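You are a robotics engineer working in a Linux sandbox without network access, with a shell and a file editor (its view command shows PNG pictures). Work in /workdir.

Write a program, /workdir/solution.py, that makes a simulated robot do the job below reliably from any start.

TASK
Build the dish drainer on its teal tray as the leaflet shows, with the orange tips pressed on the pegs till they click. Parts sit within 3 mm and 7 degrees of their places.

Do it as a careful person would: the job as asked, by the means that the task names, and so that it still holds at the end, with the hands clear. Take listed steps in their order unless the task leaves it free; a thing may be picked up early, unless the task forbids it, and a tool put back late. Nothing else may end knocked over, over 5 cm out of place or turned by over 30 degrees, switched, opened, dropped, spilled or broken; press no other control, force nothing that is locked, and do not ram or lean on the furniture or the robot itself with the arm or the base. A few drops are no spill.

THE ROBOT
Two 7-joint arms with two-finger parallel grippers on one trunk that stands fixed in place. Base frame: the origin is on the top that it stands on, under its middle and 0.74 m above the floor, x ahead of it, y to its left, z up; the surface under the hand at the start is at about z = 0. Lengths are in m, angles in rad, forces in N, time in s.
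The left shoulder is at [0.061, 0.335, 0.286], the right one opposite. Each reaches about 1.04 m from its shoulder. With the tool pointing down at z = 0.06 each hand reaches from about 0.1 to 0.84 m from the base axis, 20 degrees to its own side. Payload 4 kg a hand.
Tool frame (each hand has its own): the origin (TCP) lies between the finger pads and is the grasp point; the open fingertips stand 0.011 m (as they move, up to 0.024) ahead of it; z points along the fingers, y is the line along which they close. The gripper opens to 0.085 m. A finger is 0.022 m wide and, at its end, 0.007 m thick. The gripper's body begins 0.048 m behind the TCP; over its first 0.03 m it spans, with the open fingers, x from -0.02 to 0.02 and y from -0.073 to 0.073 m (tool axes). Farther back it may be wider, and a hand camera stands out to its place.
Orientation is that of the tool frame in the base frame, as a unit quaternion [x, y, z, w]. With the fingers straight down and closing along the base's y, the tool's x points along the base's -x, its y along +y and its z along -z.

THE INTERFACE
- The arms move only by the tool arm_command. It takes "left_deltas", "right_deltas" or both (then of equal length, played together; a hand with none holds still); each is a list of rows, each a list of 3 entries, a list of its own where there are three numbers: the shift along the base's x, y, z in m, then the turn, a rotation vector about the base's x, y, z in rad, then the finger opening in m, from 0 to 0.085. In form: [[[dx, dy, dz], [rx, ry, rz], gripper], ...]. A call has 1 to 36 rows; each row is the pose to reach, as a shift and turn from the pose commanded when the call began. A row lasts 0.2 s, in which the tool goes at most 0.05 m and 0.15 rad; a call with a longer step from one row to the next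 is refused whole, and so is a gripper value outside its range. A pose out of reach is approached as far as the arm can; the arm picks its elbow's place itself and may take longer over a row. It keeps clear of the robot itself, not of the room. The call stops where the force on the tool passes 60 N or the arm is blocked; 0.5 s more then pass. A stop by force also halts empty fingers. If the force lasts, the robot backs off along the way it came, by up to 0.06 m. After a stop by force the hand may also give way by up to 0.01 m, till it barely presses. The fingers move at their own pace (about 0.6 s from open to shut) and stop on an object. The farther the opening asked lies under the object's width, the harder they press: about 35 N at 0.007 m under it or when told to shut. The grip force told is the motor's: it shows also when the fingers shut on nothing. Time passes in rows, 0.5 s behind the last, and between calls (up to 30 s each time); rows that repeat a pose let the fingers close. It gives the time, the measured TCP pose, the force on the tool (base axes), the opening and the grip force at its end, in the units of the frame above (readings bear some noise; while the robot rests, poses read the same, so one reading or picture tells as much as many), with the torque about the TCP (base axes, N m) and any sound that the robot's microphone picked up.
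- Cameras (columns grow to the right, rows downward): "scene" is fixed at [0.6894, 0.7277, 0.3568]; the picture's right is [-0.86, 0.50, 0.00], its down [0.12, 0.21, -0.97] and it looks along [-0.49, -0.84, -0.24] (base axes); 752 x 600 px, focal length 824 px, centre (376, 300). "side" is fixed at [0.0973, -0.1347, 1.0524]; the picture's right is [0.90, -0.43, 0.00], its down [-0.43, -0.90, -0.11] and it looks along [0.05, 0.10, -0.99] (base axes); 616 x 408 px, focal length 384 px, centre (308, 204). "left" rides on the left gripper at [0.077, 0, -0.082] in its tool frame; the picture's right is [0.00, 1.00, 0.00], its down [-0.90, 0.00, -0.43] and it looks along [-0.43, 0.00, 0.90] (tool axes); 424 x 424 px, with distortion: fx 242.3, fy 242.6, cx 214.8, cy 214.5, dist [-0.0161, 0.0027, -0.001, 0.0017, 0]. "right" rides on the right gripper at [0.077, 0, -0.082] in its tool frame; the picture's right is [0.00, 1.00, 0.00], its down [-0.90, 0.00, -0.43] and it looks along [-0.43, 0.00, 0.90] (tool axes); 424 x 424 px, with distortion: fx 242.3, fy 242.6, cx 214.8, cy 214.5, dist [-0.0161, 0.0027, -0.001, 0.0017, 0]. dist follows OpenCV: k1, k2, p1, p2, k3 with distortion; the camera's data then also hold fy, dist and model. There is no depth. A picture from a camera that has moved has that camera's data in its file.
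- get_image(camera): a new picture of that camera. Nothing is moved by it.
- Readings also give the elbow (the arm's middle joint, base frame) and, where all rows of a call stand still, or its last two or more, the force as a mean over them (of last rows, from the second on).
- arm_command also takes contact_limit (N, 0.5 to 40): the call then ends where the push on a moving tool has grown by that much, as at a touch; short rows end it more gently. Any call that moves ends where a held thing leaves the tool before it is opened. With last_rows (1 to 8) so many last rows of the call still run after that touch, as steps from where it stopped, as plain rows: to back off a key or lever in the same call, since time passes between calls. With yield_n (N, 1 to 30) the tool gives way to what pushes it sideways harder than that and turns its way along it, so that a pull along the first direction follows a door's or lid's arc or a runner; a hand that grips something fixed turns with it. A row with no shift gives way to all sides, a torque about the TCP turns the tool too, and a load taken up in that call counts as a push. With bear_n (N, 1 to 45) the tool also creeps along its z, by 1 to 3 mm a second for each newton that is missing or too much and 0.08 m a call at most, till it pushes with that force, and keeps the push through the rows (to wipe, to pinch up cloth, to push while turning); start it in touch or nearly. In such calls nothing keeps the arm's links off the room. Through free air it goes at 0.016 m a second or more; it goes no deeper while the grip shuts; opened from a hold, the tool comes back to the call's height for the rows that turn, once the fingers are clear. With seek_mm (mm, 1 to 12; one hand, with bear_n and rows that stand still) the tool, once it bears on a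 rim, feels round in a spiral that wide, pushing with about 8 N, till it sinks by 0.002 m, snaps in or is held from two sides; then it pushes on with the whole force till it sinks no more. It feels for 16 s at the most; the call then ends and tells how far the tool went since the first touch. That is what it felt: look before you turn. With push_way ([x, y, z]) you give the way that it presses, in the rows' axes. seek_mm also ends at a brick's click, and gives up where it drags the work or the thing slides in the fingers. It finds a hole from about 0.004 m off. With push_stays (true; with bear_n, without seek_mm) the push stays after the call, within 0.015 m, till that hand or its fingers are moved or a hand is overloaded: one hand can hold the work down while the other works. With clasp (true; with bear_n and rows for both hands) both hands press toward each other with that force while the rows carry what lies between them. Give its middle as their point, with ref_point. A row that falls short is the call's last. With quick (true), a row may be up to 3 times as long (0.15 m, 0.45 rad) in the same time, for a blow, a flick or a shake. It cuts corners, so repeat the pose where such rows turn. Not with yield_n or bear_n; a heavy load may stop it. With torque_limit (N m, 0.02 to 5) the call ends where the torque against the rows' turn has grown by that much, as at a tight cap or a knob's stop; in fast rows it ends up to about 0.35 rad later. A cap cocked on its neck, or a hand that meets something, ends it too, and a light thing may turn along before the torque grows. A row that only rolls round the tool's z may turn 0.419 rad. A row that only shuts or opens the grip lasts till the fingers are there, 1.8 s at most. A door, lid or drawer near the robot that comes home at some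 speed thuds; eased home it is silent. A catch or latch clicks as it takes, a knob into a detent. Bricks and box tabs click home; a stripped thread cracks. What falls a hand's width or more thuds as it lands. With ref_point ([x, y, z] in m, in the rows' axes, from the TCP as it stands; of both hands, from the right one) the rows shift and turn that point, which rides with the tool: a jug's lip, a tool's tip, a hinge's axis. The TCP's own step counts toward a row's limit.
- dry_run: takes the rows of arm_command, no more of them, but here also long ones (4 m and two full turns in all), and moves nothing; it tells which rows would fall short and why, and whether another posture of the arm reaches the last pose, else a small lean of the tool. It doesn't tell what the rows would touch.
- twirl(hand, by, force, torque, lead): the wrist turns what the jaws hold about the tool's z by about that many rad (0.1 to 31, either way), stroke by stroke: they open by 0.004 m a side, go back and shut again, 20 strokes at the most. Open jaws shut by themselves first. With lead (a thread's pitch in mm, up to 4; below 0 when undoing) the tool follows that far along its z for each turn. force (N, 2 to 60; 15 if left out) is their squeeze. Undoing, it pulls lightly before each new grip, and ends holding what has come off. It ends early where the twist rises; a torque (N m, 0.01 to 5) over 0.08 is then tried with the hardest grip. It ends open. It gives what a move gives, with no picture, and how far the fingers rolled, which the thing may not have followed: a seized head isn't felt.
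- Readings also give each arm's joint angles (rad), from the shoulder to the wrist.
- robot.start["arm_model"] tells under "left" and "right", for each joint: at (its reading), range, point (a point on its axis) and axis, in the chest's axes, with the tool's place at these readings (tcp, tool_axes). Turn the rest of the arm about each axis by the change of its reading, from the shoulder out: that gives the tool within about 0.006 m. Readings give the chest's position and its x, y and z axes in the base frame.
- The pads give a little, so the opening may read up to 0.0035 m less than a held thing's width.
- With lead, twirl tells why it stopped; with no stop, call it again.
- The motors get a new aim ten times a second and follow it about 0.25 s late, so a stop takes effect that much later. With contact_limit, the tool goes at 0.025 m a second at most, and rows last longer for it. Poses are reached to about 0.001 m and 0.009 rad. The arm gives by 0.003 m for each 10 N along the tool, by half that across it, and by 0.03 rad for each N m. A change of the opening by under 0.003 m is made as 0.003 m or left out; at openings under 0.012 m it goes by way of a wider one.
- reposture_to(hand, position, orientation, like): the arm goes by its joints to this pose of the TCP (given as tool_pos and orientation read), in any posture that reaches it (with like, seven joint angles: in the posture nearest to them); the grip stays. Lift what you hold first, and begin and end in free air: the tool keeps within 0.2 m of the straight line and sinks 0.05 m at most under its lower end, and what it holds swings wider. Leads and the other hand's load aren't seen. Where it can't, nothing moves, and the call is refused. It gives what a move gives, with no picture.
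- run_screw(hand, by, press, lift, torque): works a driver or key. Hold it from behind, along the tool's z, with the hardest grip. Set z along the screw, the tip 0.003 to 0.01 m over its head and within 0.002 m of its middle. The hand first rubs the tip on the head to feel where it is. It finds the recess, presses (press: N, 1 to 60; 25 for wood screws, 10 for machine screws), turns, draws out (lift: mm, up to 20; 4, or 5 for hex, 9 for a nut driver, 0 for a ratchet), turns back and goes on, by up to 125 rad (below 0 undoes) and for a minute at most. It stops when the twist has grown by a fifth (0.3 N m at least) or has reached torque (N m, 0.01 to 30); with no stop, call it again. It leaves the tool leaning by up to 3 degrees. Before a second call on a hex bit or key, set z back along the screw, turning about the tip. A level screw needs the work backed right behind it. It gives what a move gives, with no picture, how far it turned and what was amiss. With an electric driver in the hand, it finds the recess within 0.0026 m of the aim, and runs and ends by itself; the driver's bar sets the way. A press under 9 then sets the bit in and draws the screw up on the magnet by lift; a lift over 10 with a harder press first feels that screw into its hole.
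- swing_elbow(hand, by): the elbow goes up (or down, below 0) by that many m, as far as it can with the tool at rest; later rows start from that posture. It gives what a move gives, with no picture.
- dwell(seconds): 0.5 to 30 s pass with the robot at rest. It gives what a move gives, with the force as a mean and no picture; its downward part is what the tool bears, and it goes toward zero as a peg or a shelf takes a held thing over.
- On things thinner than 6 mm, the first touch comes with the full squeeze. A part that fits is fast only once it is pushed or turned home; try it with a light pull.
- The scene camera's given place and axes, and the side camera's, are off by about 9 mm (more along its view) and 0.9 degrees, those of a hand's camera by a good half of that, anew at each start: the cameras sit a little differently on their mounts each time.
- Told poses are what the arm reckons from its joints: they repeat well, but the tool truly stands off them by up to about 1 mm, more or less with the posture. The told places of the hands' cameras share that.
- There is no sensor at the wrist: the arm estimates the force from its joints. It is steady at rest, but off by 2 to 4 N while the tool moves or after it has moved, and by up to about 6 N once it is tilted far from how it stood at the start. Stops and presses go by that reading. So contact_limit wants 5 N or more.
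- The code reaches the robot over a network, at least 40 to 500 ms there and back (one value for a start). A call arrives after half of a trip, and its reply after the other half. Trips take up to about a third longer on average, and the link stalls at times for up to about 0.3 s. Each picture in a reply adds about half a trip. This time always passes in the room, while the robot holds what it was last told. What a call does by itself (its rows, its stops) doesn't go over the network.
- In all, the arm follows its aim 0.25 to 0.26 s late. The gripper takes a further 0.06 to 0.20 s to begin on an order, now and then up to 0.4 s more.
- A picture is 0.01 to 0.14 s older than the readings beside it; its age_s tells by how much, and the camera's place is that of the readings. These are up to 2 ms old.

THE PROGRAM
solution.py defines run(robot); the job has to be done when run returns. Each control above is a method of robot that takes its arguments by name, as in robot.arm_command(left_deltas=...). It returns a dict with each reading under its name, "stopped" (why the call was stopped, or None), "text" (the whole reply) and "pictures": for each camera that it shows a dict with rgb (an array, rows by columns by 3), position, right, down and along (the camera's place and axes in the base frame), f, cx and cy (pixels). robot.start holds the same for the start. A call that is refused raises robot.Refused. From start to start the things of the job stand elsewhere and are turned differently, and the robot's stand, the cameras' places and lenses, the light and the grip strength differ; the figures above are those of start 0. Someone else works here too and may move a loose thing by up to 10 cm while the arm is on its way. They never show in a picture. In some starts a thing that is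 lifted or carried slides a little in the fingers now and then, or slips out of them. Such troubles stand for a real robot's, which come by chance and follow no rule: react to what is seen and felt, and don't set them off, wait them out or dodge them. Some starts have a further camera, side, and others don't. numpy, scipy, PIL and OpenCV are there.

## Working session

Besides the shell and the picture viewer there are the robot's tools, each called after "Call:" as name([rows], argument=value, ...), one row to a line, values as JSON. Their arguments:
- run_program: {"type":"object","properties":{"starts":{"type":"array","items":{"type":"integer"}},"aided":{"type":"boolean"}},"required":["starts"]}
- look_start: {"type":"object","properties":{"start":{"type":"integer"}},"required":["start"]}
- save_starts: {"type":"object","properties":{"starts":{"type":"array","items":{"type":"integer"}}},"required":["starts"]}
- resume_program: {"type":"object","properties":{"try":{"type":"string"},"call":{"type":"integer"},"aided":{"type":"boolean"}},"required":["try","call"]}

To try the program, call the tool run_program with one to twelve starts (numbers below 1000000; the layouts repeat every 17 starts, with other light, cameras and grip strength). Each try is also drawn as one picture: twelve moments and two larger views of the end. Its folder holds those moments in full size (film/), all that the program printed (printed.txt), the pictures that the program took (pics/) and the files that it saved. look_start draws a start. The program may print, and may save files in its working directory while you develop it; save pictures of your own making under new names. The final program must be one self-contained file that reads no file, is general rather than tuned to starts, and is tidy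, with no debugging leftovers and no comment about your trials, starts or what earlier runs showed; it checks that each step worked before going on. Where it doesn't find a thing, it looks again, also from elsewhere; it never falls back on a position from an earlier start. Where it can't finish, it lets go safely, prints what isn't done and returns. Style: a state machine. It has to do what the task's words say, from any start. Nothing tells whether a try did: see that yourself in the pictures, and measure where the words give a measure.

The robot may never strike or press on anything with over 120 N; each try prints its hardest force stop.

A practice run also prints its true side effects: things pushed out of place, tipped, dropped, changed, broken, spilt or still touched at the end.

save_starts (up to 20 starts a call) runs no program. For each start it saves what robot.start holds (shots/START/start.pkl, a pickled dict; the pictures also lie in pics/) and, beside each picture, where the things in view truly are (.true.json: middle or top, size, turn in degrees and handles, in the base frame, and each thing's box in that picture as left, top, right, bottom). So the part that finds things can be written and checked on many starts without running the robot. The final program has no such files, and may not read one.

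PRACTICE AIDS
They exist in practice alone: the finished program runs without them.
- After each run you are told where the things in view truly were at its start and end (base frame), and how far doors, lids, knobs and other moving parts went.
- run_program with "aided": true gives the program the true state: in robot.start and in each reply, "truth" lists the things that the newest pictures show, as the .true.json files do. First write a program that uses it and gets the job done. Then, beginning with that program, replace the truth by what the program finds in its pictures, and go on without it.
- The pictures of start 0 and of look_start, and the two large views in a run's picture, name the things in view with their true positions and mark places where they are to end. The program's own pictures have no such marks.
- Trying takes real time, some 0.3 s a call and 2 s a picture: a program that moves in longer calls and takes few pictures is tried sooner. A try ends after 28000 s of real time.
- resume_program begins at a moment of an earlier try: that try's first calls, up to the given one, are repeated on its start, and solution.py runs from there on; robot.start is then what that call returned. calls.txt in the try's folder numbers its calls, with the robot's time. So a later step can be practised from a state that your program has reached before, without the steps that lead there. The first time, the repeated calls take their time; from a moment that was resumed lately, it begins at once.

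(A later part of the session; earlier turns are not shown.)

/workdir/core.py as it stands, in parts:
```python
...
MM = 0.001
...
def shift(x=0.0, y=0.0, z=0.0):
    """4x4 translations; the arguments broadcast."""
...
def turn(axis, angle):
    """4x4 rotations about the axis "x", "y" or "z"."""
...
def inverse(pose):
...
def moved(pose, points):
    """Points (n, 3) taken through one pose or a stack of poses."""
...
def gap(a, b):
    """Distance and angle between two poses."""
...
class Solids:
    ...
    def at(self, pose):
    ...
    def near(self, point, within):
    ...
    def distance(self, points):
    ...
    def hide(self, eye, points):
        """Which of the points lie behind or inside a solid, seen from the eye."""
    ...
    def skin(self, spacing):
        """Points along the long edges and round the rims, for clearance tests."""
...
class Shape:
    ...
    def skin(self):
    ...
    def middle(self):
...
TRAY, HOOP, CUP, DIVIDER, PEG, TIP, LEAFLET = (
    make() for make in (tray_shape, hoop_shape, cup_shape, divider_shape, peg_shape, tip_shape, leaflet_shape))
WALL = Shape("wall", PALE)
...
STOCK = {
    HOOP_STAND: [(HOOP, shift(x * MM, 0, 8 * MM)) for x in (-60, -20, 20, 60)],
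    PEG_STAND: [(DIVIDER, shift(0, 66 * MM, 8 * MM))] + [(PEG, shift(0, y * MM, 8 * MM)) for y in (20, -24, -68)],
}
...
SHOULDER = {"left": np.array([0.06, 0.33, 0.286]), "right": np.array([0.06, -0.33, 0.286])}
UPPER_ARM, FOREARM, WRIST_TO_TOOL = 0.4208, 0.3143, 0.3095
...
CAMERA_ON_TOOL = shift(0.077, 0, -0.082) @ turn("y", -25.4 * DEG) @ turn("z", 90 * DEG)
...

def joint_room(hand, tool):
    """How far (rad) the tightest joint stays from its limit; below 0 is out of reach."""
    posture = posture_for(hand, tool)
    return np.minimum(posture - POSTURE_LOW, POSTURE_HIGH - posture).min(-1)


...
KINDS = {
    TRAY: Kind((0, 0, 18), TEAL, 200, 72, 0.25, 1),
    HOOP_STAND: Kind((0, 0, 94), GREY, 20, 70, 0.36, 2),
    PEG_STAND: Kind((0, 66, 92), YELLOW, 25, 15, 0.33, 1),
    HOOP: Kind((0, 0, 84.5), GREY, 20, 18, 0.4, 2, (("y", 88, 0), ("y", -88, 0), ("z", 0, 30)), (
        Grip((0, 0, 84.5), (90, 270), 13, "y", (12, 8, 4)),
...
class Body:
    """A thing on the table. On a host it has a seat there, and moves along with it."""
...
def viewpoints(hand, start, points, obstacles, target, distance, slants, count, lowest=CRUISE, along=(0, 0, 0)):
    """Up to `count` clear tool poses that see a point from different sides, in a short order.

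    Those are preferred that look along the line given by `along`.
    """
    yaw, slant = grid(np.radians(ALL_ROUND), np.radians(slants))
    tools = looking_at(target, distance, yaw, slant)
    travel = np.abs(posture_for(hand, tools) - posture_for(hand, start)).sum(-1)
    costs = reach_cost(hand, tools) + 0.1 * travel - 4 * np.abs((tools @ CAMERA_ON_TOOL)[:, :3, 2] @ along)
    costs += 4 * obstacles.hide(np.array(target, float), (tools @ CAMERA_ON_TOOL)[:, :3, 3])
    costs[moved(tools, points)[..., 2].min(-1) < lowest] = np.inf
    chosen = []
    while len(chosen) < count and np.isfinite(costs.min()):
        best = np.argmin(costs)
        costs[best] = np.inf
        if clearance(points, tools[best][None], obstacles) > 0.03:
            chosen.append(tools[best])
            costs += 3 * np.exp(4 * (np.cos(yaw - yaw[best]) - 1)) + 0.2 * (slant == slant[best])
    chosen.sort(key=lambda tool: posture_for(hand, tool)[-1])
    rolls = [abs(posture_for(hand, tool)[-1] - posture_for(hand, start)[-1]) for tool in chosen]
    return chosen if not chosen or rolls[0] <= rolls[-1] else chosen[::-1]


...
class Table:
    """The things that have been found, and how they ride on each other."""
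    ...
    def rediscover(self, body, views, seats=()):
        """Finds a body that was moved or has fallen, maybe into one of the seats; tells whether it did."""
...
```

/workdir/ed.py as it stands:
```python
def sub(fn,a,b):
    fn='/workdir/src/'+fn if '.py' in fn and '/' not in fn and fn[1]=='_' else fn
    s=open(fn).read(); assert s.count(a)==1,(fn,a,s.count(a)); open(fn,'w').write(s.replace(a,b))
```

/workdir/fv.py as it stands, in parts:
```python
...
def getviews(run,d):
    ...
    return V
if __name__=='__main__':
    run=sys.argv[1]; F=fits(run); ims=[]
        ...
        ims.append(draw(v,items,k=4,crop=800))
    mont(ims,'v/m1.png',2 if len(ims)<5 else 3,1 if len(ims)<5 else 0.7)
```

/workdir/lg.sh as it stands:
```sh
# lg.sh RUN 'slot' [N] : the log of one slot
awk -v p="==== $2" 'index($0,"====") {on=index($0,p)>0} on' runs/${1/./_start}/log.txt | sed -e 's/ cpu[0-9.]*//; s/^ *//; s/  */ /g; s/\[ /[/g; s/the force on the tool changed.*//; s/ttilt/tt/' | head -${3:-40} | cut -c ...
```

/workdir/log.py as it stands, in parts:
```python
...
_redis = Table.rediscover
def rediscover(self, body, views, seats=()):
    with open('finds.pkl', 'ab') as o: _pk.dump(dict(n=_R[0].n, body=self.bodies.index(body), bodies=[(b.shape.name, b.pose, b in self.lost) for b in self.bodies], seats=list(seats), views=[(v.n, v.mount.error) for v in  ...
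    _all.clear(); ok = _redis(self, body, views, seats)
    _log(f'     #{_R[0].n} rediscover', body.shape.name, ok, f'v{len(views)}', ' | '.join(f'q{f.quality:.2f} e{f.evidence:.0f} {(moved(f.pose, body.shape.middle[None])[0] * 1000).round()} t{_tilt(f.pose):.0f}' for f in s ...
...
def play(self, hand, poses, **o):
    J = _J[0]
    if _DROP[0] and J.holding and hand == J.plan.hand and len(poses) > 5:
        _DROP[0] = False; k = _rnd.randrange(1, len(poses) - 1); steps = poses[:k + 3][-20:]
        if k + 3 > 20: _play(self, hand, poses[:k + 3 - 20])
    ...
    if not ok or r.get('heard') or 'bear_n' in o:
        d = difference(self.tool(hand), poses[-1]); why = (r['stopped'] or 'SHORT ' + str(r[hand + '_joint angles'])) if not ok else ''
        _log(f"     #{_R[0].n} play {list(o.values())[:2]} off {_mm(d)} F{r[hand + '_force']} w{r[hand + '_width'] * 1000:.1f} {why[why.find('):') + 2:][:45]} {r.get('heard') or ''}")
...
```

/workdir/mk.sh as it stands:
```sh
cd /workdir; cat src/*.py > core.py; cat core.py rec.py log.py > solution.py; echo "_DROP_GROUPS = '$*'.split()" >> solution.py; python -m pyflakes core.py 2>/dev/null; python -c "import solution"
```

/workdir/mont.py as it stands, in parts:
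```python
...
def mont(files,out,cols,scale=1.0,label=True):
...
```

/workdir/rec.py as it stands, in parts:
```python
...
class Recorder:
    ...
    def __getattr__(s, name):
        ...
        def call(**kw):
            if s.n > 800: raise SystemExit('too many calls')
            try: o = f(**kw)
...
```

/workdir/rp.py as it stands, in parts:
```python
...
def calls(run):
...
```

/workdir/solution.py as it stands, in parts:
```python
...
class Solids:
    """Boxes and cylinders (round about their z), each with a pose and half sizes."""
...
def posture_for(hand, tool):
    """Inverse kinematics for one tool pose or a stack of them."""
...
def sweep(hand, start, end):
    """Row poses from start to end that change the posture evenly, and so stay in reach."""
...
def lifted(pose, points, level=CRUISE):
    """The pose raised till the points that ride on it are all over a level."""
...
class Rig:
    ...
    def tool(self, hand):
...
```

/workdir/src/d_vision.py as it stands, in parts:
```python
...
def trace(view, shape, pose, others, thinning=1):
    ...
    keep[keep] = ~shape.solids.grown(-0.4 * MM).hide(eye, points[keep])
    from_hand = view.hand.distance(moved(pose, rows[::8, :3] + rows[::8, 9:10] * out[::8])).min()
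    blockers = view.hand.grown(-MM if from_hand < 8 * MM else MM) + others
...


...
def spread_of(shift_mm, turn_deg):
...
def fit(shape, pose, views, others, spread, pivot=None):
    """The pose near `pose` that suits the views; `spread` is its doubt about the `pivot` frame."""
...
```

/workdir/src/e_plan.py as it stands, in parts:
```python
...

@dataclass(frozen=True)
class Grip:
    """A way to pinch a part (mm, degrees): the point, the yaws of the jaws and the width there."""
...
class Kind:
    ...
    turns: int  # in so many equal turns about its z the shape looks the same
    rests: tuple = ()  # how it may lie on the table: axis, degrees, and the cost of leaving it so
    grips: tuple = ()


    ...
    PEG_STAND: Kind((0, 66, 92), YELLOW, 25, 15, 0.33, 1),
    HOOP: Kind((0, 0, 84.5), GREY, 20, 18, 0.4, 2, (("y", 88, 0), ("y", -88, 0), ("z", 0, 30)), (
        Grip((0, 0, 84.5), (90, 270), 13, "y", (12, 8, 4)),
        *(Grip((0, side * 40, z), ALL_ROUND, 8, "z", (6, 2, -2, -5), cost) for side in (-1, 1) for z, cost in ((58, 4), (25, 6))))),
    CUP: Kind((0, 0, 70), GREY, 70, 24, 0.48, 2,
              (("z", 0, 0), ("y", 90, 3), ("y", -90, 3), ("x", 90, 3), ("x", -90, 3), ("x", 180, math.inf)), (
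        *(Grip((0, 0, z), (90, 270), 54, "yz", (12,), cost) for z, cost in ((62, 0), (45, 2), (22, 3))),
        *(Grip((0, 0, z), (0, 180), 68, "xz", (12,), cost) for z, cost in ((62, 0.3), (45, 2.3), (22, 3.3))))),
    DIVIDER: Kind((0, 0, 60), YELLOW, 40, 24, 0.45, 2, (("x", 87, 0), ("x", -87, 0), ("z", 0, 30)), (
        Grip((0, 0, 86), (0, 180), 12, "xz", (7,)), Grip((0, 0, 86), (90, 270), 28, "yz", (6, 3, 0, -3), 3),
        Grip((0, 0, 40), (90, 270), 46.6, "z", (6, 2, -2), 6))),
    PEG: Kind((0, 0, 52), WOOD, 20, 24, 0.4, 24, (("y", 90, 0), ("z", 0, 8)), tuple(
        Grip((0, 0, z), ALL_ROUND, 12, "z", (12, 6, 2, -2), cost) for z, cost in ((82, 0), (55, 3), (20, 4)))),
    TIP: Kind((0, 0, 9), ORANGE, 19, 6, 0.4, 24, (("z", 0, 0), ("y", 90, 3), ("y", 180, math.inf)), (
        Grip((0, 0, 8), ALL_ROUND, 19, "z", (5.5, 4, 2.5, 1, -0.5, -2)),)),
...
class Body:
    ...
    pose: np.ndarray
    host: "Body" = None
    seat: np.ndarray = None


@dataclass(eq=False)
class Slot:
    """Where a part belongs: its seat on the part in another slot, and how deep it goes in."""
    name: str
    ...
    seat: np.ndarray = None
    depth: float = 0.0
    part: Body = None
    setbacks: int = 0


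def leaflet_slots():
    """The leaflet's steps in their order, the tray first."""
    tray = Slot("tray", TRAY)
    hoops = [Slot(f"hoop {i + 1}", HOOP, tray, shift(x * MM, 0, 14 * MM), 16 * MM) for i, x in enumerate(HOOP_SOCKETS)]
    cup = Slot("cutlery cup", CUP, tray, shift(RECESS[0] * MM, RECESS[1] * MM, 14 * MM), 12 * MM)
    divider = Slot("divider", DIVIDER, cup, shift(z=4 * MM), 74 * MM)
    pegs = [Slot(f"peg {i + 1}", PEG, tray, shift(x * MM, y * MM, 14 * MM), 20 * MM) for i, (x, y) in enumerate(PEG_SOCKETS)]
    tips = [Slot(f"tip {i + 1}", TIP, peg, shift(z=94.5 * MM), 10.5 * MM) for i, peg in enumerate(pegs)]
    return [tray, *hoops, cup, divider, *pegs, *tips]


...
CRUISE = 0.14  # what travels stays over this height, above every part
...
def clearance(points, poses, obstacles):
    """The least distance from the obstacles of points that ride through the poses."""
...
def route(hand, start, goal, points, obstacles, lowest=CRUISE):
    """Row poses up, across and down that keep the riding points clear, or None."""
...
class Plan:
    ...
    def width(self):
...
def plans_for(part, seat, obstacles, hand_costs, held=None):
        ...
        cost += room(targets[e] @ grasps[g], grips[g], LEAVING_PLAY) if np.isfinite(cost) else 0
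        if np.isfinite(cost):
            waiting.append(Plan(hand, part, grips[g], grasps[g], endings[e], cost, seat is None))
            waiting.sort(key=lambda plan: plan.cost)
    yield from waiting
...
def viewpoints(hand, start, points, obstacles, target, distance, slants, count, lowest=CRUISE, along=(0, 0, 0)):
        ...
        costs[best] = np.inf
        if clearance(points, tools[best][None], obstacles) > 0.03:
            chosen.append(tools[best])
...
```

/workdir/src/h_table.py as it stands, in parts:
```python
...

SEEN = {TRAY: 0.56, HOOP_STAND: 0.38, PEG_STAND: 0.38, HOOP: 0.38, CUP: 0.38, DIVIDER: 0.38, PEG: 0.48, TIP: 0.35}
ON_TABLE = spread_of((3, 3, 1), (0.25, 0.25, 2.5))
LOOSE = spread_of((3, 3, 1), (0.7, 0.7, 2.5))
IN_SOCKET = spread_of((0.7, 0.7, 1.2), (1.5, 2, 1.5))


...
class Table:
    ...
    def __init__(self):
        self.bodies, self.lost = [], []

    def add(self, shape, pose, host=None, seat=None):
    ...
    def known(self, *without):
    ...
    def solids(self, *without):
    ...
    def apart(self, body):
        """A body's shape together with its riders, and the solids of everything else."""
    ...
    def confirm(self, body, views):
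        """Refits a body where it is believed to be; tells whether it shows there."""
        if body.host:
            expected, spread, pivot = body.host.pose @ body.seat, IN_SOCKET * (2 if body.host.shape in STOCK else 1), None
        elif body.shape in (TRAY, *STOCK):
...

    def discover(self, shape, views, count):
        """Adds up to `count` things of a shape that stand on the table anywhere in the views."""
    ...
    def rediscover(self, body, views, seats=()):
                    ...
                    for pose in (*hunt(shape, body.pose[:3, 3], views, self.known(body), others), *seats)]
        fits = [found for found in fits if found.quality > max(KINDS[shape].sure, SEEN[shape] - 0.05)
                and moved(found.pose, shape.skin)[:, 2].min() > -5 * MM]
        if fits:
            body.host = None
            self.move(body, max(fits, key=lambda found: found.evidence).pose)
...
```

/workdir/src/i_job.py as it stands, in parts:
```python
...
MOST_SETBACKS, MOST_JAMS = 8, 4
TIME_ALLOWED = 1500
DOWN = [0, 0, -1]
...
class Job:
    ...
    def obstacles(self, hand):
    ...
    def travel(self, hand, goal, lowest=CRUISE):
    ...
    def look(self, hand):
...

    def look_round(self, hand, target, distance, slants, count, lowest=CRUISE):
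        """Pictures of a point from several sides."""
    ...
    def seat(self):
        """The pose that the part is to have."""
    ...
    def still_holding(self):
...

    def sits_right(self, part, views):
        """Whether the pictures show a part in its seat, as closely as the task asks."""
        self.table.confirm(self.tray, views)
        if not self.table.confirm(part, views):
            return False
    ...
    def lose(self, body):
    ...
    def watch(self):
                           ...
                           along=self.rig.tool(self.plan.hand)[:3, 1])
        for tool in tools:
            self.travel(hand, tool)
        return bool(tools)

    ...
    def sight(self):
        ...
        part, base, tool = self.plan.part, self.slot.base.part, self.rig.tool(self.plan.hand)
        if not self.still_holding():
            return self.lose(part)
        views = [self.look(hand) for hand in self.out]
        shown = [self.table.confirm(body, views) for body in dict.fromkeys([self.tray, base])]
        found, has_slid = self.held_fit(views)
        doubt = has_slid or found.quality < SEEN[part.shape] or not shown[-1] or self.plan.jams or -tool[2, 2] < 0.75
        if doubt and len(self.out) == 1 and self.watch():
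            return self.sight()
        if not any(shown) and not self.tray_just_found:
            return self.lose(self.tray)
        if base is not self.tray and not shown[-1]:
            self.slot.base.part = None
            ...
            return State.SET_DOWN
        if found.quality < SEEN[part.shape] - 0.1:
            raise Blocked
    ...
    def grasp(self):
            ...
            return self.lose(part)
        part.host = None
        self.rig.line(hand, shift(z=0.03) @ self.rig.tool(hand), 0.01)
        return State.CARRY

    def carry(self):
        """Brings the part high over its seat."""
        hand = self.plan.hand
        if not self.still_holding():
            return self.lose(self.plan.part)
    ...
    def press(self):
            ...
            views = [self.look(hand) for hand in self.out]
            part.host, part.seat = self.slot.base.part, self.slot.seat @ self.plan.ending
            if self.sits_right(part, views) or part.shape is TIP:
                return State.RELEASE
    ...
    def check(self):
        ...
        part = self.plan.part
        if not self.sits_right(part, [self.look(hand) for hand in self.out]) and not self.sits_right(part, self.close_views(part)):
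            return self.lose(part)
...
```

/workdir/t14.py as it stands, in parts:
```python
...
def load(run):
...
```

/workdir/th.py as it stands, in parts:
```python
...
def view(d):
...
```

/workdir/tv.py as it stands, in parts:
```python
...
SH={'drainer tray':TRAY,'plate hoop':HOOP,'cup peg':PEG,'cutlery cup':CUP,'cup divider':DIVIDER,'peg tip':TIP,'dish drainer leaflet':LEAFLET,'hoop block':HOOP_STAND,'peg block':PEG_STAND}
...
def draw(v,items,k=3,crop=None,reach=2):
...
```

```bash
cd /workdir; cat replay.py; python - <<'E'
from ed import sub
sub('d_vision.py',"rows[::8, 9:10] * out[::8])).min()","rows[::8, 9:10] * out[::8])).min(initial=1.0)")
sub('h_table.py',"HOOP: 0.38, CUP: 0.38, DIVIDER: 0.38, PEG: 0.48, TIP: 0.35}","HOOP: 0.44, CUP: 0.4, DIVIDER: 0.36, PEG: 0.35, TIP: 0.25}")
sub('h_table.py',"IN_SOCKET = spread_of((0.7, 0.7, 1.2), (1.5, 2, 1.5))","IN_SOCKET = spread_of((0.7, 0.7, 1.2), (1.5, 2, 1.5))\nIN_STAND = spread_of((1.4, 1.4, 0.5), (3, 4, 3))")
sub('h_table.py',"IN_SOCKET * (2 if body.host.shape in STOCK else 1), None","IN_STAND if body.host.shape in STOCK else IN_SOCKET, None")
sub('h_table.py',"self.bodies, self.lost = [], []","self.bodies, self.lost = [], []\n        self.empty = []  # points at which the jaws shut on nothing")
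sub('h_table.py','''    def discover(self, shape, views, count):''','''    def register(self, view, body):
        """Shifts a view's camera so that the view agrees with where a body is known to be."""
        whole, others = self.apart(body)
        found = fit(whole, body.pose, [view], others, ON_TABLE)
        if found.quality > SEEN[body.shape]:
            view.told = body.pose @ inverse(found.pose) @ view.told

    def discover(self, shape, views, count):''')
sub('h_table.py','''found.quality > max(KINDS[shape].sure, SEEN[shape] - 0.05)
                and moved(found.pose, shape.skin)[:, 2].min() > -5 * MM]''','''found.quality > max(KINDS[shape].sure, SEEN[shape] - 0.05)
                and moved(found.pose, shape.skin)[:, 2].min() > -5 * MM
                and shape.solids.at(found.pose).distance(np.reshape(self.empty, (-1, 3))).min(initial=1.0) > 0]''')
E
```

```text
# replay.py RUN LAST : runs solution.py on recorded replies up to call LAST, in /tmp/rp
import sys,os,shutil
from rp import calls
run,last=sys.argv[1],int(sys.argv[2]); L=calls(run)
class Stop(BaseException): pass
class Fake:
    class Refused(Exception): pass
    start=L[0][2]; i=1
    def __getattr__(s,name):
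        def f(**kw):
            if s.i>=min(last,len(L)): raise Stop
            n,k,o=L[s.i]; s.i+=1
            if n!=name: print('DIVERGED at',s.i,n,name); raise Stop
            if isinstance(o,str): raise s.Refused(o)
            return o
        return f
import solution
shutil.rmtree('runs/rp',ignore_errors=True); os.makedirs('runs/rp'); os.chdir('runs/rp')
try: solution.run(Fake())
except Stop: pass
```

```bash
cd /workdir; python - <<'E'
from ed import sub
sub('h_table.py',"\n        self.empty = []  # points at which the jaws shut on nothing","")
sub('h_table.py',"np.reshape(self.empty, (-1, 3))","np.reshape(body.not_at, (-1, 3))")
sub('e_plan.py','''    host: "Body" = None
    seat: np.ndarray = None
''','''    host: "Body" = None
    seat: np.ndarray = None
    not_at: tuple = ()  # points at which it seemed to be, but the jaws shut on nothing
''')
sub('i_job.py','''        if not self.still_holding():
            self.failed_plans.append(self.plan)
            return self.lose(part)
        part.host = None
''','''        part.host = None
        if self.rig.width(hand) < self.plan.width - 4.5 * MM:
            part.not_at += (moved(part.pose, np.multiply([self.plan.grip.point], MM))[0],)
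        if not self.still_holding():
            self.failed_plans.append(self.plan)
            return self.lose(part)
        part.not_at = ()
''')
# depth belongs to the kind
sub('e_plan.py','''    rests: tuple = ()  # how''','''    depth: float = 0.0  # how deep it goes into its seat
    rests: tuple = ()  # how''')
sub('e_plan.py','0.4, 2, (("y", 88','0.4, 2, 16, (("y", 88')
sub('e_plan.py','24, 0.48, 2,\n','24, 0.48, 2, 12,\n')
sub('e_plan.py','0.45, 2, (("x", 87','0.45, 2, 74, (("x", 87')
sub('e_plan.py','24, 0.4, 24, (("y", 90, 0)','24, 0.43, 24, 20, (("y", 90, 0)')
sub('e_plan.py','6, 0.4, 24, (("z", 0, 0)','6, 0.4, 24, 10.5, (("z", 0, 0)')
sub('e_plan.py','''its seat on the part in another slot, and how deep it goes in."""''','''its seat on the part in another slot."""''')
sub('e_plan.py','''    depth: float = 0.0
    part: Body = None
    setbacks: int = 0
''','''    part: Body = None
    setbacks: int = 0

    @property
    def depth(self):
        return KINDS[self.shape].depth * MM
''')
sub('e_plan.py',"14 * MM), 16 * MM) for","14 * MM)) for")
sub('e_plan.py',"14 * MM), 12 * MM)\n","14 * MM))\n")
sub('e_plan.py',"shift(z=4 * MM), 74 * MM)","shift(z=4 * MM))")
sub('e_plan.py',"14 * MM), 20 * MM) for","14 * MM)) for")
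sub('e_plan.py',"shift(z=94.5 * MM), 10.5 * MM)","shift(z=94.5 * MM))")
sub('e_plan.py','''@dataclass
class Plan:''','''def blind_cost(shape, pose, grasp, obstacles):
    """How much of a part's foot is hidden from the hand's camera just before it goes into its seat."""
    over = shift(z=(KINDS[shape].depth + 3) * MM) @ pose
    feet = moved(over, shape.skin[shape.skin[:, 2] < MM])
    return 3 * obstacles.near(feet[0], 0.2).hide((over @ grasp @ CAMERA_ON_TOOL)[:3, 3], feet).mean()


@dataclass
class Plan:''')
sub('e_plan.py','''        if np.isfinite(cost):
            waiting''','''        if np.isfinite(cost):
            cost += 0 if seat is None else blind_cost(part.shape, targets[e], grasps[g], obstacles)
            waiting''')
sub('e_plan.py',"if clearance(points, tools[best][None], obstacles) > 0.03:","if clearance(points, tools[best][None], obstacles) > 0.03 and route(hand, start, tools[best], points, obstacles, lowest - 0.01):")
sub('i_job.py','''        for tool in tools:
            self.travel(hand, tool)
''','''        for tool in tools:
            self.travel(hand, tool, CRUISE - 0.01)
''')
sub('i_job.py','''    def look_round(self''','''    def look_at_tray(self):
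        """Pictures by the hands that are out, made to agree on the tray; and whether the tray shows."""
        own, *further = (self.look(hand) for hand in sorted(self.out, key=lambda hand: hand != self.plan.hand))
        if not self.table.confirm(self.tray, [own]):
            return [own, *further], bool(further) and self.table.confirm(self.tray, [own, *further])
        for view in further:
            self.table.register(view, self.tray)
        return [own, *further], True

    def look_round(self''')
sub('i_job.py','''    def sits_right(self, part, views):
        """Whether the pictures show a part in its seat, as closely as the task asks."""
        self.table.confirm(self.tray, views)
''','''    def sits_right(self, part, views=None):
        """Whether the pictures, or else new ones, show a part in its seat, as closely as the task asks."""
        if views is None:
            views = self.look_at_tray()[0]
        else:
            self.table.confirm(self.tray, views)
''')
sub('i_job.py','''        views = [self.look(hand) for hand in self.out]
        shown = [self.table.confirm(body, views) for body in dict.fromkeys([self.tray, base])]
''','''        views, tray_shows = self.look_at_tray()
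        base_shows = tray_shows if base is self.tray else self.table.confirm(base, views)
''')
sub('i_job.py',"SEEN[part.shape] or not shown[-1] or","SEEN[part.shape] + 0.05 or not base_shows or")
sub('i_job.py',"if not any(shown) and not","if not (tray_shows or base_shows) and not")
sub('i_job.py',"if base is not self.tray and not shown[-1]:","if base is not self.tray and not base_shows:")
sub('i_job.py',"if found.quality < SEEN[part.shape] - 0.1:","if found.quality < SEEN[part.shape] - 0.05:")
sub('i_job.py','''            views = [self.look(hand) for hand in self.out]
            part.host, part.seat''','''            part.host, part.seat''')
sub('i_job.py',"if self.sits_right(part, views) or part.shape is TIP:","if part.shape is TIP or self.sits_right(part):")
sub('i_job.py',"self.sits_right(part, [self.look(hand) for hand in self.out]) and","self.sits_right(part) and")
E
grep -n "part.pose" src/i_job.py | head -30
```

```text
89:            part.pose = self.rig.tool(hand) @ inverse(self.plan.grasp)
111:                views[-1].hand += part.shape.solids.at(part.pose)
143:        return self.slot.base.part.pose @ self.slot.seat @ self.plan.ending
156:            self.plan.part.pose = self.rig.tool(self.plan.hand) @ inverse(self.plan.grasp)
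177:        part.pose = self.plan.ending if self.plan.aside else self.rig.tool(hand) @ inverse(self.plan.grasp)
189:        beside, above, lean = misfit(part.pose, part.host.pose @ part.seat)
202:        target = moved(part.pose, part.shape.middle[None] / 2)[0]
240:        part.pose, self.plan.grasp = found.pose, inverse(found.pose) @ tool
249:        plans = list(self.held_plans(self.slot.base.part.pose @ self.slot.seat))
259:        seat, obstacles = self.slot.base.part.pose @ self.slot.seat, self.table.solids(part)
336:        self.travel(hand, lifted(part.pose @ self.plan.grasp @ shift(z=-0.06), self.riding(hand)))
345:        goal = part.pose @ self.plan.grasp
353:        self.plan.grasp = self.hold = self.plan.grip.settled(inverse(part.pose) @ self.rig.tool(hand))
356:            part.not_at += (moved(part.pose, np.multiply([self.plan.grip.point], MM))[0],)
384:            if clear < 5 * MM and misfit(self.plan.part.pose, self.seat())[0] < 0.7 * MM:
442:        seats = [slot.base.part.pose @ slot.seat for slot in self.slots[1:] if slot.shape is body.shape and slot.base.part]
```

```bash
cd /workdir; sh mk.sh; cat > t19.py <<'E'
# state at a call of an old run -> pickled scene for offline tests
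import sys,os,shutil,pickle,importlib.util
from rp import calls
run,last=sys.argv[1],int(sys.argv[2]); L=calls(run)
class Stop(BaseException): pass
class Fake:
    class Refused(Exception): pass
    start=L[0][2]; i=1
    def __getattr__(s,name):
        def f(**kw):
            if s.i>=min(last,len(L)): raise Stop
            n,k,o=L[s.i]; s.i+=1
            if n!=name: print('DIVERGED at',s.i,n,name); raise Stop
            return o
        return f
spec=importlib.util.spec_from_file_location('old',f'runs/{run}/solution.py'); S=importlib.util.module_from_spec(spec); sys.modules['old']=S; spec.loader.exec_module(S)
r0=S.route
def route(hand,start,goal,points,obstacles,lowest=S.CRUISE):
    r=r0(hand,start,goal,points,obstacles,lowest)
    if r is None: pickle.dump((hand,start,goal,points,(obstacles.poses,obstacles.halves,obstacles.rounds),lowest,S._J[0].rig.tool(S._J[0].plan.hand)),open('/workdir/route.pkl','wb')); print('saved'); raise Stop
    return r
S.route=route
shutil.rmtree('runs/rp',ignore_errors=True); os.makedirs('runs/rp'); os.chdir('runs/rp')
try: S.run(Fake())
except Stop: pass
E
time python t19.py 014_start2 153; python - <<'E'
from tv import *
hand,start,goal,points,o,lowest,other=pickle.load(open('route.pkl','rb')); o=Solids(*o)
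print(hand,start[:3,3],goal[:3,3],goal[:3,2],other[:3,3],other[:3,2]); print(posture_for(hand,start),posture_for(hand,goal))
for level in np.arange(lowest,0.45,0.08):
    up,over=lifted(start,points,level),lifted(goal,points,level); A=sweep(hand,up,over)
    print(level,np.array([clearance(points,[a],o) for a in A])*1000, moved(np.array(A),points)[...,2].min())
E
```

```text
saved
t354 
left [0.24 0.56 0.35] [ 0.09 -0.09  0.33] [ 0.54  0.31 -0.79] [ 0.23 -0.    0.24] [-0.04 -0.15 -0.99]
[ 0.91 -0.05  1.77 -0.    1.42 -0.49] [-1.82  0.55  1.24  0.47  1.82  0.8 ]
0.14 [181.57 185.56 189.93 194.69 199.8  205.26 211.05 216.23 210.67 193.15 184.63 181.08 166.82 141.45 115.76  88.98  61.73  34.56   8.68  -9.31 -12.99 -36.99 -44.83 -42.65 -42.35 -12.96  -3.35  14.1
  39.83  60.25] 0.3088115822603673
0.22000000000000003 [181.57 185.56 189.93 194.69 199.8  205.26 211.05 216.23 210.67 193.15 184.63 181.08 166.82 141.45 115.76  88.98  61.73  34.56   8.68  -9.31 -12.99 -36.99 -44.83 -42.65 -42.35 -12.96  -3.35  14.1
  39.83  60.25] 0.3088115822603673
0.30000000000000004 [181.57 185.56 189.93 194.69 199.8  205.26 211.05 216.23 210.67 193.15 184.63 181.08 166.82 141.45 115.76  88.98  61.73  34.56   8.68  -9.31 -12.99 -36.99 -44.83 -42.65 -42.35 -12.96  -3.35  14.1
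  39.83  60.25] 0.3088115822603673
0.38000000000000006 [208.06 212.12 216.57 221.39 226.57 232.1  237.64 242.18 245.56 235.28 227.27 204.55 180.74 156.78 131.56 105.22  79.54  53.3   27.82   4.86  -7.87 -33.21 -47.21 -45.24 -43.78 -21.44  -3.79  21.03
  47.35  71.88] 0.3735130455594125
real	1m0.110s
user	0m59.323s
sys	0m1.315s
```

```bash
cd /workdir; python - <<'E'
from ed import sub
sub('c_arm.py','''def joint_room(hand, tool):''','''def forearm(hand, tool):
    """Points along the forearm's axis for a tool pose."""
    azimuth, shoulder, elbow = posture_for(hand, tool)[:3]
    link = shift(*SHOULDER[hand]) @ turn("z", azimuth) @ turn("y", shoulder) @ shift(z=UPPER_ARM) @ turn("y", elbow)
    return moved(link, np.outer(np.linspace(0, FOREARM, 8), [0, 0, 1]))


def joint_room(hand, tool):''')
sub('e_plan.py','''        if clearance(points, tools[best][None], obstacles) > 0.03 and route(hand, start, tools[best], points, obstacles, lowest - 0.01):
''','''        clear = clearance(points, tools[best][None], obstacles) > 0.03 and obstacles.distance(forearm(hand, tools[best])).min() > 0.09
        if clear and route(hand, start, tools[best], points, obstacles, lowest - 0.01):
''')
sub('e_plan.py',"- 4 * np.abs((tools","- 3 * np.abs((tools")
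E
sh mk.sh; python - <<'E'
from tv import *
hand,start,goal,points,o,lowest,other=pickle.load(open('route.pkl','rb')); o=Solids(*o)
t=time.time(); T=viewpoints(hand,start,points,o,other[:3,3]-[0,0,0.06],0.32,(35,45,55),1,along=other[:3,1]); print(time.time()-t)
for T in T: print(T[:3,3],(T@CAMERA_ON_TOOL)[:3,2],other[:3,1],posture_for(hand,T))
E
cat > t20.py <<'E'
# offline rediscover on recorded finds
from fv import *
import core
ALL={s.name:s for s in (*KINDS,LEAFLET,WALL)}
def finds(run):
    f=open(f'runs/{run}/finds.pkl','rb'); L=[]
    while True:
        try: L.append(pickle.load(f))
        except Exception: return L
def scene(run,d):
    T=Table(); T.bodies=[Body(ALL[n],p) for n,p,l in d['bodies']]; T.lost=[b for b,(n,p,l) in zip(T.bodies,d['bodies']) if l]
    return T,T.bodies[d['body']],getviews(run,d)
if __name__=='__main__':
    ims=[]
    for a in sys.argv[1:]:
        p=a.split(':'); run=p[0].replace('.','_start')
        for d in finds(run):
            if len(p)>1 and d['n']!=int(p[1]): continue
            T,b,V=scene(run,d); A=[]; f0=core.fit
            def f(*a): r=f0(*a); A.append(r); return r
            core.fit=f; t=time.time(); ok=T.rediscover(b,V,d['seats']); core.fit=f0
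            tr={(tuple(np.round(np.array(t['centre'])*1000).astype(int).tolist()),t['tilt']) for v in V for t in v.all or [] if SH.get(t['name']) is b.shape}
            print(run,d['n'],b.shape.name,ok,f'{time.time()-t:.0f}s truth',tr)
            for r in A: print(f'   q{r.quality:.2f} e{r.evidence:.0f}',(moved(r.pose,b.shape.middle[None])[0]*1000).round(),round(math.degrees(math.acos(min(r.pose[2,2],1)))))
            ims+=[draw(v,[(b.shape,b.pose,T.solids(b))],k=2,crop=500) for v in V[:3]]
    mont(ims,'v/m1.png',3,1 if len(ims)<10 else 0.7)
E
python t20.py 014.3 014.4
```

```text
1.2558715343475342
[0.36 0.07 0.35] [-0.78 -0.45 -0.44] [ 0.94 -0.35  0.01] [-0.34  0.45  1.35 -0.5   1.79 -0.86]
014_start3 173 peg True 11s truth {((179, -328, 61), 0), ((267, -331, 61), 0), ((223, -330, 61), 0)}
   q0.33 e8 [ 262. -357.   26.] 90
   q0.31 e16 [ 268. -333.   73.] 1
   q0.29 e14 [ 268. -331.   83.] 4
   q0.26 e3 [ 268. -339.   79.] 10
   q0.33 e15 [ 223. -330.   68.] 1
   q0.26 e4 [ 245. -105.    6.] 95
   q0.46 e31 [ 178. -328.   61.] 2
   q0.44 e19 [ 307. -133.   -0.] 98
   q0.42 e6 [365. -38.  65.] 1
   q0.11 e-14 [ 283. -100.   68.] 1
   q0.28 e5 [278. -39.  73.] 2
   q0.47 e53 [ 267. -330.   60.] 0
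   q0.00 e0 [ 223. -330.   60.] 0
   q0.00 e0 [ 179. -329.   60.] 0
014_start4 370 tip True 8s truth {((341, 62, 116), 0), ((249, 15, 116), 0), ((145, 205, 9), 0)}
   q0.59 e55 [145. 204.   7.] 3
   q0.00 e0 [250.  17. 117.] 0
   q0.00 e0 [344.  62. 116.] 1
   q0.00 e0 [333.   3. 118.] 0
```

```bash
cd /workdir; python - <<'E'
from ed import sub
sub('h_table.py','''        fits = [found for found in fits if found.quality > max(KINDS[shape].sure, SEEN[shape] - 0.05)
                and moved(found.pose, shape.skin)[:, 2].min() > -5 * MM
                and shape.solids.at(found.pose).distance(np.reshape(body.not_at, (-1, 3))).min(initial=1.0) > 0]
''','''        fits = [found for found in fits if found.quality > max(KINDS[shape].sure, SEEN[shape] - 0.05) and self.may_be(body, found.pose)]
''')
sub('h_table.py','''    def rediscover(self''','''    def may_be(self, body, pose):
        """Whether a pose is over the table, not that of a like body, and not where the jaws found nothing."""
        shape, middle = body.shape, shift(*body.shape.middle)
        return (moved(pose, shape.skin)[:, 2].min() > -5 * MM
                and all(gap(pose @ middle, other.pose @ middle)[0] > 0.011 for other in self.known(body) if other.shape is shape)
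                and shape.solids.at(pose).distance(np.reshape(body.not_at, (-1, 3))).min(initial=1.0) > 0)

    def rediscover(self''')
sub('i_job.py','TIME_ALLOWED = 1500','TIME_ALLOWED = 3000')
sub('/workdir/rec.py','s.n > 800','s.n > 1100')
sub('/workdir/log.py',"'SHORT ' + str","'): SHORT ' + str")
E
sh mk.sh hoop cup divider peg tip
```

```text
(no output)
```

Call:
run_program(starts=[5,7], aided=true)

```text
start 5: the program ran to its end; ended at 1637 s after 554 calls; force stops 0; side effects: none; picture: runs/015_start5/film.png
truly, at the start (base frame, m): drainer tray middle [0.284, 0.11, 0.017], turned -98.0 degrees; plate hoop middle [0.369, 0.422, 0.053], turned -79.0 degrees; plate hoop middle [0.377, 0.383, 0.053], turned -79.0 degrees; plate hoop middle [0.384, 0.344, 0.053], turned -79.0 degrees; plate hoop middle [0.392, 0.304, 0.053], turned -79.0 degrees; cup peg middle [0.156, -0.23, 0.061], turned -93.0 degrees; cup peg middle [0.2, -0.233, 0.061], turned -93.0 degrees; cup peg middle [0.244, -0.235, 0.061], turned -93.0 degrees; cutlery cup middle [0.338, -0.113, 0.039], turned -73.0 degrees; cup divider middle [0.29, -0.238, 0.055], turned -93.0 degrees; peg tip middle [0.155, 0.016, 0.009], turned 55.0 degrees; peg tip middle [0.165, 0.07, 0.009], turned 43.0 degrees; peg tip middle [0.236, 0.285, 0.009], turned -100.0 degrees; dish drainer leaflet middle [0.523, 0.042, 0.133], turned -98.0 degrees; hoop block middle [0.381, 0.363, 0.013], turned -79.0 degrees; peg block middle [0.224, -0.234, 0.014], turned -93.0 degrees
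truly, at the end (base frame, m): drainer tray middle [0.284, 0.11, 0.017], turned -98.0 degrees; plate hoop middle [0.405, 0.25, 0.022], turned 130.0 degrees; plate hoop middle [0.29, 0.153, 0.059], turned -98.0 degrees; plate hoop middle [0.294, 0.185, 0.059], turned -98.0 degrees; plate hoop middle [0.298, 0.217, 0.059], turned -98.0 degrees; cup peg middle [0.229, 0.02, 0.067], turned 21.0 degrees; cup peg middle [0.277, -0.09, 0.006], turned -19.0 degrees; cup peg middle [0.32, 0.069, 0.067], turned -6.0 degrees; cutlery cup middle [0.297, 0.011, 0.053], turned -98.0 degrees; cup divider middle [0.296, 0.011, 0.065], turned -98.0 degrees; peg tip middle [0.32, 0.069, 0.116], turned 97.0 degrees; peg tip middle [0.228, 0.02, 0.116], turned 29.0 degrees; peg tip middle [0.236, 0.285, 0.009], turned -100.0 degrees; trivet frame middle [0.28, -0.64, 0.01], turned -90.0 degrees; tile shard middle [0.215, -0.469, 0.007], turned -37.0 degrees; tile shard middle [0.307, -0.469, 0.007], turned -94.0 degrees
Not done: hoop 4, peg 3, tip 3.
t1637 [hoop 4] DROP, carry!, recover>lost hoop, grasp>lost hoop, choose>lost hoop, grasp>lost hoop, choose>lost hoop, choose>lost hoop, [cutlery cup] DROP, carry!, recover>lost cup, [divider] DROP, carry!, recover>lost divider, [peg 2] DROP, carry!, recover>lost peg, grasp>lost peg, grasp>lost peg, grasp>lost peg, [peg 3] choose>lost peg, approach>lost peg, approach!, approach>lost peg, find!, choose>lost peg, find!

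start 7: the program ran to its end; ended at 2006 s after 705 calls; force stops 0; side effects: drainer tip2 is still touched; picture: runs/015_start7/film.png
truly, at the start (base frame, m): drainer tray middle [0.182, 0.008, 0.017], turned -100.0 degrees; plate hoop middle [0.302, 0.315, 0.053], turned -99.0 degrees; plate hoop middle [0.295, 0.276, 0.053], turned -99.0 degrees; plate hoop middle [0.289, 0.236, 0.053], turned -99.0 degrees; plate hoop middle [0.283, 0.197, 0.053], turned -99.0 degrees; cup peg middle [0.185, -0.323, 0.061], turned -85.0 degrees; cup peg middle [0.229, -0.319, 0.061], turned -85.0 degrees; cup peg middle [0.273, -0.315, 0.061], turned -85.0 degrees; cutlery cup middle [0.123, -0.205, 0.039], turned 36.0 degrees; cup divider middle [0.319, -0.31, 0.055], turned -85.0 degrees; peg tip middle [0.038, 0.222, 0.009], turned -85.0 degrees; peg tip middle [0.33, 0.014, 0.009], turned 51.0 degrees; peg tip middle [0.039, -0.228, 0.009], turned -111.0 degrees; dish drainer leaflet middle [0.499, -0.008, 0.133], turned -96.0 degrees; tile shard middle [0.355, -0.474, 0.007], turned -38.0 degrees; tile shard middle [0.347, -0.566, 0.007], turned -100.0 degrees
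truly, at the end (base frame, m): drainer tray middle [0.182, 0.008, 0.017], turned -100.0 degrees; plate hoop middle [0.189, 0.051, 0.059], turned -100.0 degrees; plate hoop middle [0.208, 0.097, 0.059], turned -97.0 degrees; plate hoop middle [0.195, 0.083, 0.059], turned -100.0 degrees; plate hoop middle [0.201, 0.117, 0.059], turned -100.0 degrees; cup peg middle [0.124, -0.079, 0.067], turned -10.0 degrees; cup peg middle [0.217, -0.035, 0.067], turned -9.0 degrees; cup peg middle [0.387, -0.084, 0.006], turned -7.0 degrees; cutlery cup middle [0.191, -0.091, 0.053], turned 80.0 degrees; cup divider middle [0.441, -0.323, 0.004], turned 179.0 degrees; peg tip middle [0.038, 0.222, 0.009], turned -85.0 degrees; peg tip middle [0.217, -0.035, 0.116], turned 165.0 degrees; peg tip middle [-0.006, -0.22, 0.149], turned -103.0 degrees; peg block middle [0.253, -0.316, 0.014], turned -85.0 degrees; tile shard middle [0.17, -0.471, 0.007], turned -94.0 degrees; tile shard middle [0.257, -0.473, 0.007], turned -120.0 degrees
Not done: hoop 4, divider, peg 3, tip 2, tip 3.
t2006 [hoop 3] DROP, carry!, recover>lost hoop, [hoop 4] choose>lost hoop, choose>lost hoop, choose>lost hoop, choose>lost hoop, [cutlery cup] DROP, carry!, recover>lost cup, grasp>lost cup, approach!, set down, SLIP, carry!, recover>lost cup, [divider] DROP, carry!, recover>lost divider, press!, watch, press!, watch, press!, watch, press!, set down, approach>lost divider, set down, [peg 1] DROP, carry!, recover>lost peg, [peg 3] choose>lost peg, choose>lost peg, choose>lost peg, choose>lost peg, [tip 1] DROP, carry!, recover>lost tip, [tip 2] approach>lost tip, carry!, carry!, carry!, carry!, set down, set_down!, set down, set_down!, set down, set_down!, set down, set_down!, set down, set_down!,
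```

```bash
cd /workdir; F='play \[7\]|tray ok|held |stand ok'; bash lg.sh 015.5 "hoop 4" 200 230 | grep -Ev "$F" | head -40; echo; bash lg.sh 015.5 "peg 2" 200 230 | grep -Ev "$F" | head -32
```

```text
choose -> APPROACH #102 t259 ==== hoop 4 left lean 0 w13 cost 1.1 at [370. 422. 8.] tilt 0.2
#104 hoop ok v1 q0.83 s93 d[0.2 0.4 0.1] r0.3 tilt 0.4 err [1.7 0.7 0.9] tt 0
approach -> GRASP #104 t264 
#107 hoop ok v1 q0.83 s105 d[0.4 0.1 -0.3] r0.4 tilt 0.8 err [1.8 0.8 0.6] tt 0
grasp -> CARRY #109 t274 
DROPPED at row 6 of 16
carry RAISED Blocked() line travel 1445
recover -> FIND #113 t281 
#122 rediscover hoop True v4 q0.85 e370 [406. 250. 22.] t111 | q0.85 e369 [406. 250. 22.] t111 | q0.73 e285 [406. 251. 21.] t108 err [1. -0.6 -0.6] tt 111
find -> CHOOSE #122 t302 
choose -> APPROACH #122 t302 ==== hoop 4 left ASIDE 88.0 lean 105 w8 cost 19.7 at [393. 291. 39.] tilt 111.0
#126 hoop ok v1 q0.82 s198 d[0.3 -0.4 0.9] r0.6 tilt 111.6 err [1.3 -0.9 -0.2] tt 111
approach -> GRASP #126 t334 
#129 hoop ok v1 q0.82 s135 d[-0.4 -0.3 -0.3] r0.5 tilt 111.6 err [0.9 -1.1 -0.5] tt 111
grasp -> FIND #131 t346 
#140 rediscover hoop False v4 q0.86 e380 [406. 250. 22.] t111 | q0.85 e376 [406. 250. 22.] t111 | q0.82 e371 [406. 250. 22.] t110 err [1.4 0.1 0.3] tt 111
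#155 rediscover hoop False v10 q0.86 e381 [406. 250. 22.] t111 | q0.86 e380 [406. 250. 22.] t111 | q0.45 e139 [405. 251. 34.] t106 err [1.4 0.1 0.3] tt 111
find -> CHOOSE #155 t414 
choose -> FIND #155 t414 
#166 rediscover hoop True v4 q0.88 e387 [406. 250. 22.] t111 | q0.89 e386 [406. 250. 22.] t111 | q0.89 e386 [406. 250. 22.] t111 err [0. -0.9 11.1] tt 0
find -> CHOOSE #166 t465 
choose -> APPROACH #166 t465 ==== hoop 4 left lean 0 w13 cost 2.2 at [298. 216. 25.] tilt 1.3
#169 hoop ok v1 q0.71 s89 d[2.4 0.4 -0.8] r0.2 tilt 1.2 err [2.4 -0.6 10.3] tt 0
approach -> GRASP #169 t489 
#172 hoop ok v1 q0.58 s98 d[-0. 0.3 -1.7] r0.6 tilt 1.6 err [2.8 -0.5 8.6] tt 0
grasp -> FIND #174 t497 
#183 rediscover hoop False v4 q0.85 e359 [406. 250. 22.] t111 | q0.85 e357 [406. 250. 22.] t112 | q0.56 e198 [406. 251. 26.] t103 err [2.7 -0.9 8.6] tt 0
#198 rediscover hoop False v10 q0.81 e341 [406. 250. 23.] t111 | q0.27 e8 [297. 185. 59.] t93 | q0.00 e0 [298. 217. 59.] t0 err [2.7 -0.9 8.6] tt 0
find -> CHOOSE #198 t568 
choose -> FIND #198 t568 
#210 rediscover hoop False v4 q0.85 e396 [406. 250. 22.] t111 | q0.85 e396 [406. 250. 22.] t111 | q0.85 e395 [406. 250. 22.] t111 err [2.7 -0.9 8.6] tt 0
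#226 rediscover hoop False v10 q0.85 e396 [406. 250. 22.] t111 | q0.00 e0 [298. 217. 59.] t0 | q0.00 e0 [294. 185. 59.] t0 err [2.7 -0.9 8.6] tt 0
find -> CHOOSE #226 t674 
choose -> FIND #226 t674 
#238 rediscover hoop False v4 q0.85 e399 [406. 251. 22.] t111 | q0.85 e398 [406. 251. 23.] t111 | q0.51 e183 [407. 249. 26.] t104 err [2.7 -0.9 8.6] tt 0
#253 rediscover hoop False v10 q0.85 e400 [406. 251. 23.] t111 | q0.85 e399 [406. 251. 23.] t112 | q0.00 e0 [298. 217. 59.] t0 err [2.7 -0.9 8.6] tt 0
find -> CHOOSE #253 t775 

choose -> APPROACH #349 t1014 ==== peg 2 right lean 23 w12 cost 1.1 at [199. -233. 8.] tilt 0.2
#351 peg ok v1 q0.69 s79 d[0.1 -0.2 -0. ] r0.2 tilt 0.3 err [-0.5 0.4 -0.3] tt 0
approach -> GRASP #351 t1022 
#354 peg ok v1 q0.62 s90 d[-0.3 0.6 0.1] r0.4 tilt 0.1 err [-0.5 0.7 -0.2] tt 0
grasp -> CARRY #356 t1032 
DROPPED at row 13 of 29
carry RAISED Blocked() line travel 1445
recover -> FIND #360 t1040 
#369 rediscover peg True v4 q0.68 e132 [278. -92. 6.] t90 | q0.60 e107 [275. -101. 6.] t90 | q0.53 e89 [280. -92. 2.] t79 err [-0.1 -2. 0.4] tt 90
find -> CHOOSE #369 t1061 
choose -> APPROACH #369 t1061 ==== peg 2 right ASIDE 90.0 lean -90 w12 cost 12.3 at [261. -141. 6.] tilt 90.0
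#372 peg ok v1 q0.68 s88 d[-0.2 -0.3 0. ] r0.1 tilt 90.2 err [-0.3 -2.3 0.3] tt 90
approach -> GRASP #372 t1084 
#375 peg ok v1 q0.72 s44 d[0.1 1.7 0.2] r0.1 tilt 90.1 err [-0.1 -0.7 0.5] tt 90
grasp -> FIND #377 t1096 
#386 rediscover peg True v4 q0.68 e132 [269. -89. 7.] t91 | q0.68 e132 [269. -89. 7.] t90 | q0.61 e108 [269. -88. 5.] t97 err [-0.6 -2.2 1.3] tt 90
find -> CHOOSE #386 t1118 
choose -> APPROACH #386 t1118 ==== peg 2 left ASIDE 90.0 lean 105 w12 cost 12.4 at [252. -138. 8.] tilt 90.7
#391 peg ok v1 q0.73 s93 d[0.2 0.5 -0.3] r0.3 tilt 90.9 err [-0.6 -1.6 0.9] tt 90
approach -> GRASP #391 t1153 
#394 peg ok v1 q0.66 s106 d[0. 1.7 0.4] r0.3 tilt 91.1 err [-0.5 0.1 1.1] tt 90
grasp -> FIND #396 t1166 
#405 rediscover peg True v4 q0.65 e111 [277. -91. 5.] t89 | q0.57 e95 [275. -99. 5.] t90 | q0.53 e81 [274. -100. 5.] t88 err [82.7 24.7 -33.3] tt 0
find -> CHOOSE #405 t1187 
choose -> APPROACH #405 t1187 ==== peg 2 right lean 60 w12 cost 12.0 at [187. -202. 27.] tilt 89.6
#411 peg ok v1 q0.54 s44 d[0.8 1.6 0. ] r0.1 tilt 89.7 err [83.5 26.4 -33.3] tt 0
approach -> GRASP #411 t1226 
#414 peg ok v1 q0.43 s99 d[-0.5 3.1 -0.2] r0.4 tilt 89.7 err [83. 29.1 -33.6] tt 0
grasp -> FIND #416 t1238 
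#425 rediscover peg False v4 q0.73 e168 [277. -91. 7.] t91 | q0.69 e161 [277. -91. 6.] t89 | q0.66 e143 [273. -100. 6.] t90 err [82.9 26.3 -32.2] tt 0
#439 rediscover peg False v10 q0.71 e163 [277. -91. 6.] t90 | q0.67 e146 [273. -100. 7.] t89 | q0.52 e94 [277. -91. 2.] t67 err [82.9 26.3 -32.2] tt 0
find -> CHOOSE #439 t1300 
```

```bash
cd /workdir; python tr.py 015.5 127 132 hoop | cut -c1-200; python tr.py 015.5 373 378 "cup peg" | cut -c1-220;  python tr.py 015.5 392 397 "cup peg" | cut -c1-220; python fv2.py 700 015.5:129:hoop 015.5:375:peg 015.5:394:peg 015.5:372:peg
```

```text
127 arm 2 336.1 ([384, 226, 170], 0.0224)   [([405, 251, 23], 131.0, 111), ([290, 153, 59], -98.0, 0), ([294, 185, 59], -98.0, 0), ([299, 217, 59], -98.0, 0), ([380, 363, 13], -79.0, 0)]
128 arm 13 342.0 ([385, 226, 51], 0.0224)   
129 get None  None   
130 arm 2 344.2 ([385, 226, 51], 0.0)   [([405, 250, 22], 130.0, 111), ([290, 153, 59], -98.0, 0), ([294, 185, 59], -98.0, 0), ([299, 217, 59], -98.0, 0), ([380, 363, 13], -79.0, 0)]
131 arm 2 345.8 ([385, 226, 51], 0.0219)   
132 arm 7 348.1 ([385, 226, 171], 0.0219)   
373 arm 2 1085.5 ([291, -65, 167], 0.0257)   [([156, -230, 61], -94.0, 0), ([278, -90, 6], -19.0, 90), ([320, 68, 67], -8.0, 0)]
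374 arm 15 1091.9 ([292, -66, 33], 0.0257)   
375 get None  None   
376 arm 2 1094.1 ([293, -65, 35], 0.0)   [([156, -230, 61], -94.0, 0), ([279, -90, 6], -19.0, 90), ([320, 68, 67], -8.0, 0)]
377 arm 2 1096.0 ([293, -65, 35], 0.0259)   [([156, -230, 61], -94.0, 0), ([270, -87, 6], -19.0, 90), ([320, 68, 67], -8.0, 0)]
378 arm 8 1098.4 ([292, -65, 165], 0.0259)   
392 arm 2 1154.5 ([269, -64, 170], 0.0259)   [([156, -230, 61], -94.0, 0), ([270, -87, 6], -19.0, 90), ([320, 68, 67], -8.0, 0)]
393 arm 15 1161.1 ([270, -63, 31], 0.0259)   
394 get None  None   
395 arm 2 1163.8 ([270, -65, 36], 0.0)   [([156, -230, 61], -94.0, 0), ([273, -88, 6], -19.0, 90), ([320, 68, 67], -8.0, 0)]
396 arm 2 1165.7 ([269, -65, 36], 0.0259)   [([156, -230, 61], -94.0, 0), ([277, -90, 6], -19.0, 90), ([320, 68, 67], -8.0, 0)]
397 arm 8 1168.1 ([270, -64, 167], 0.0259)   
```

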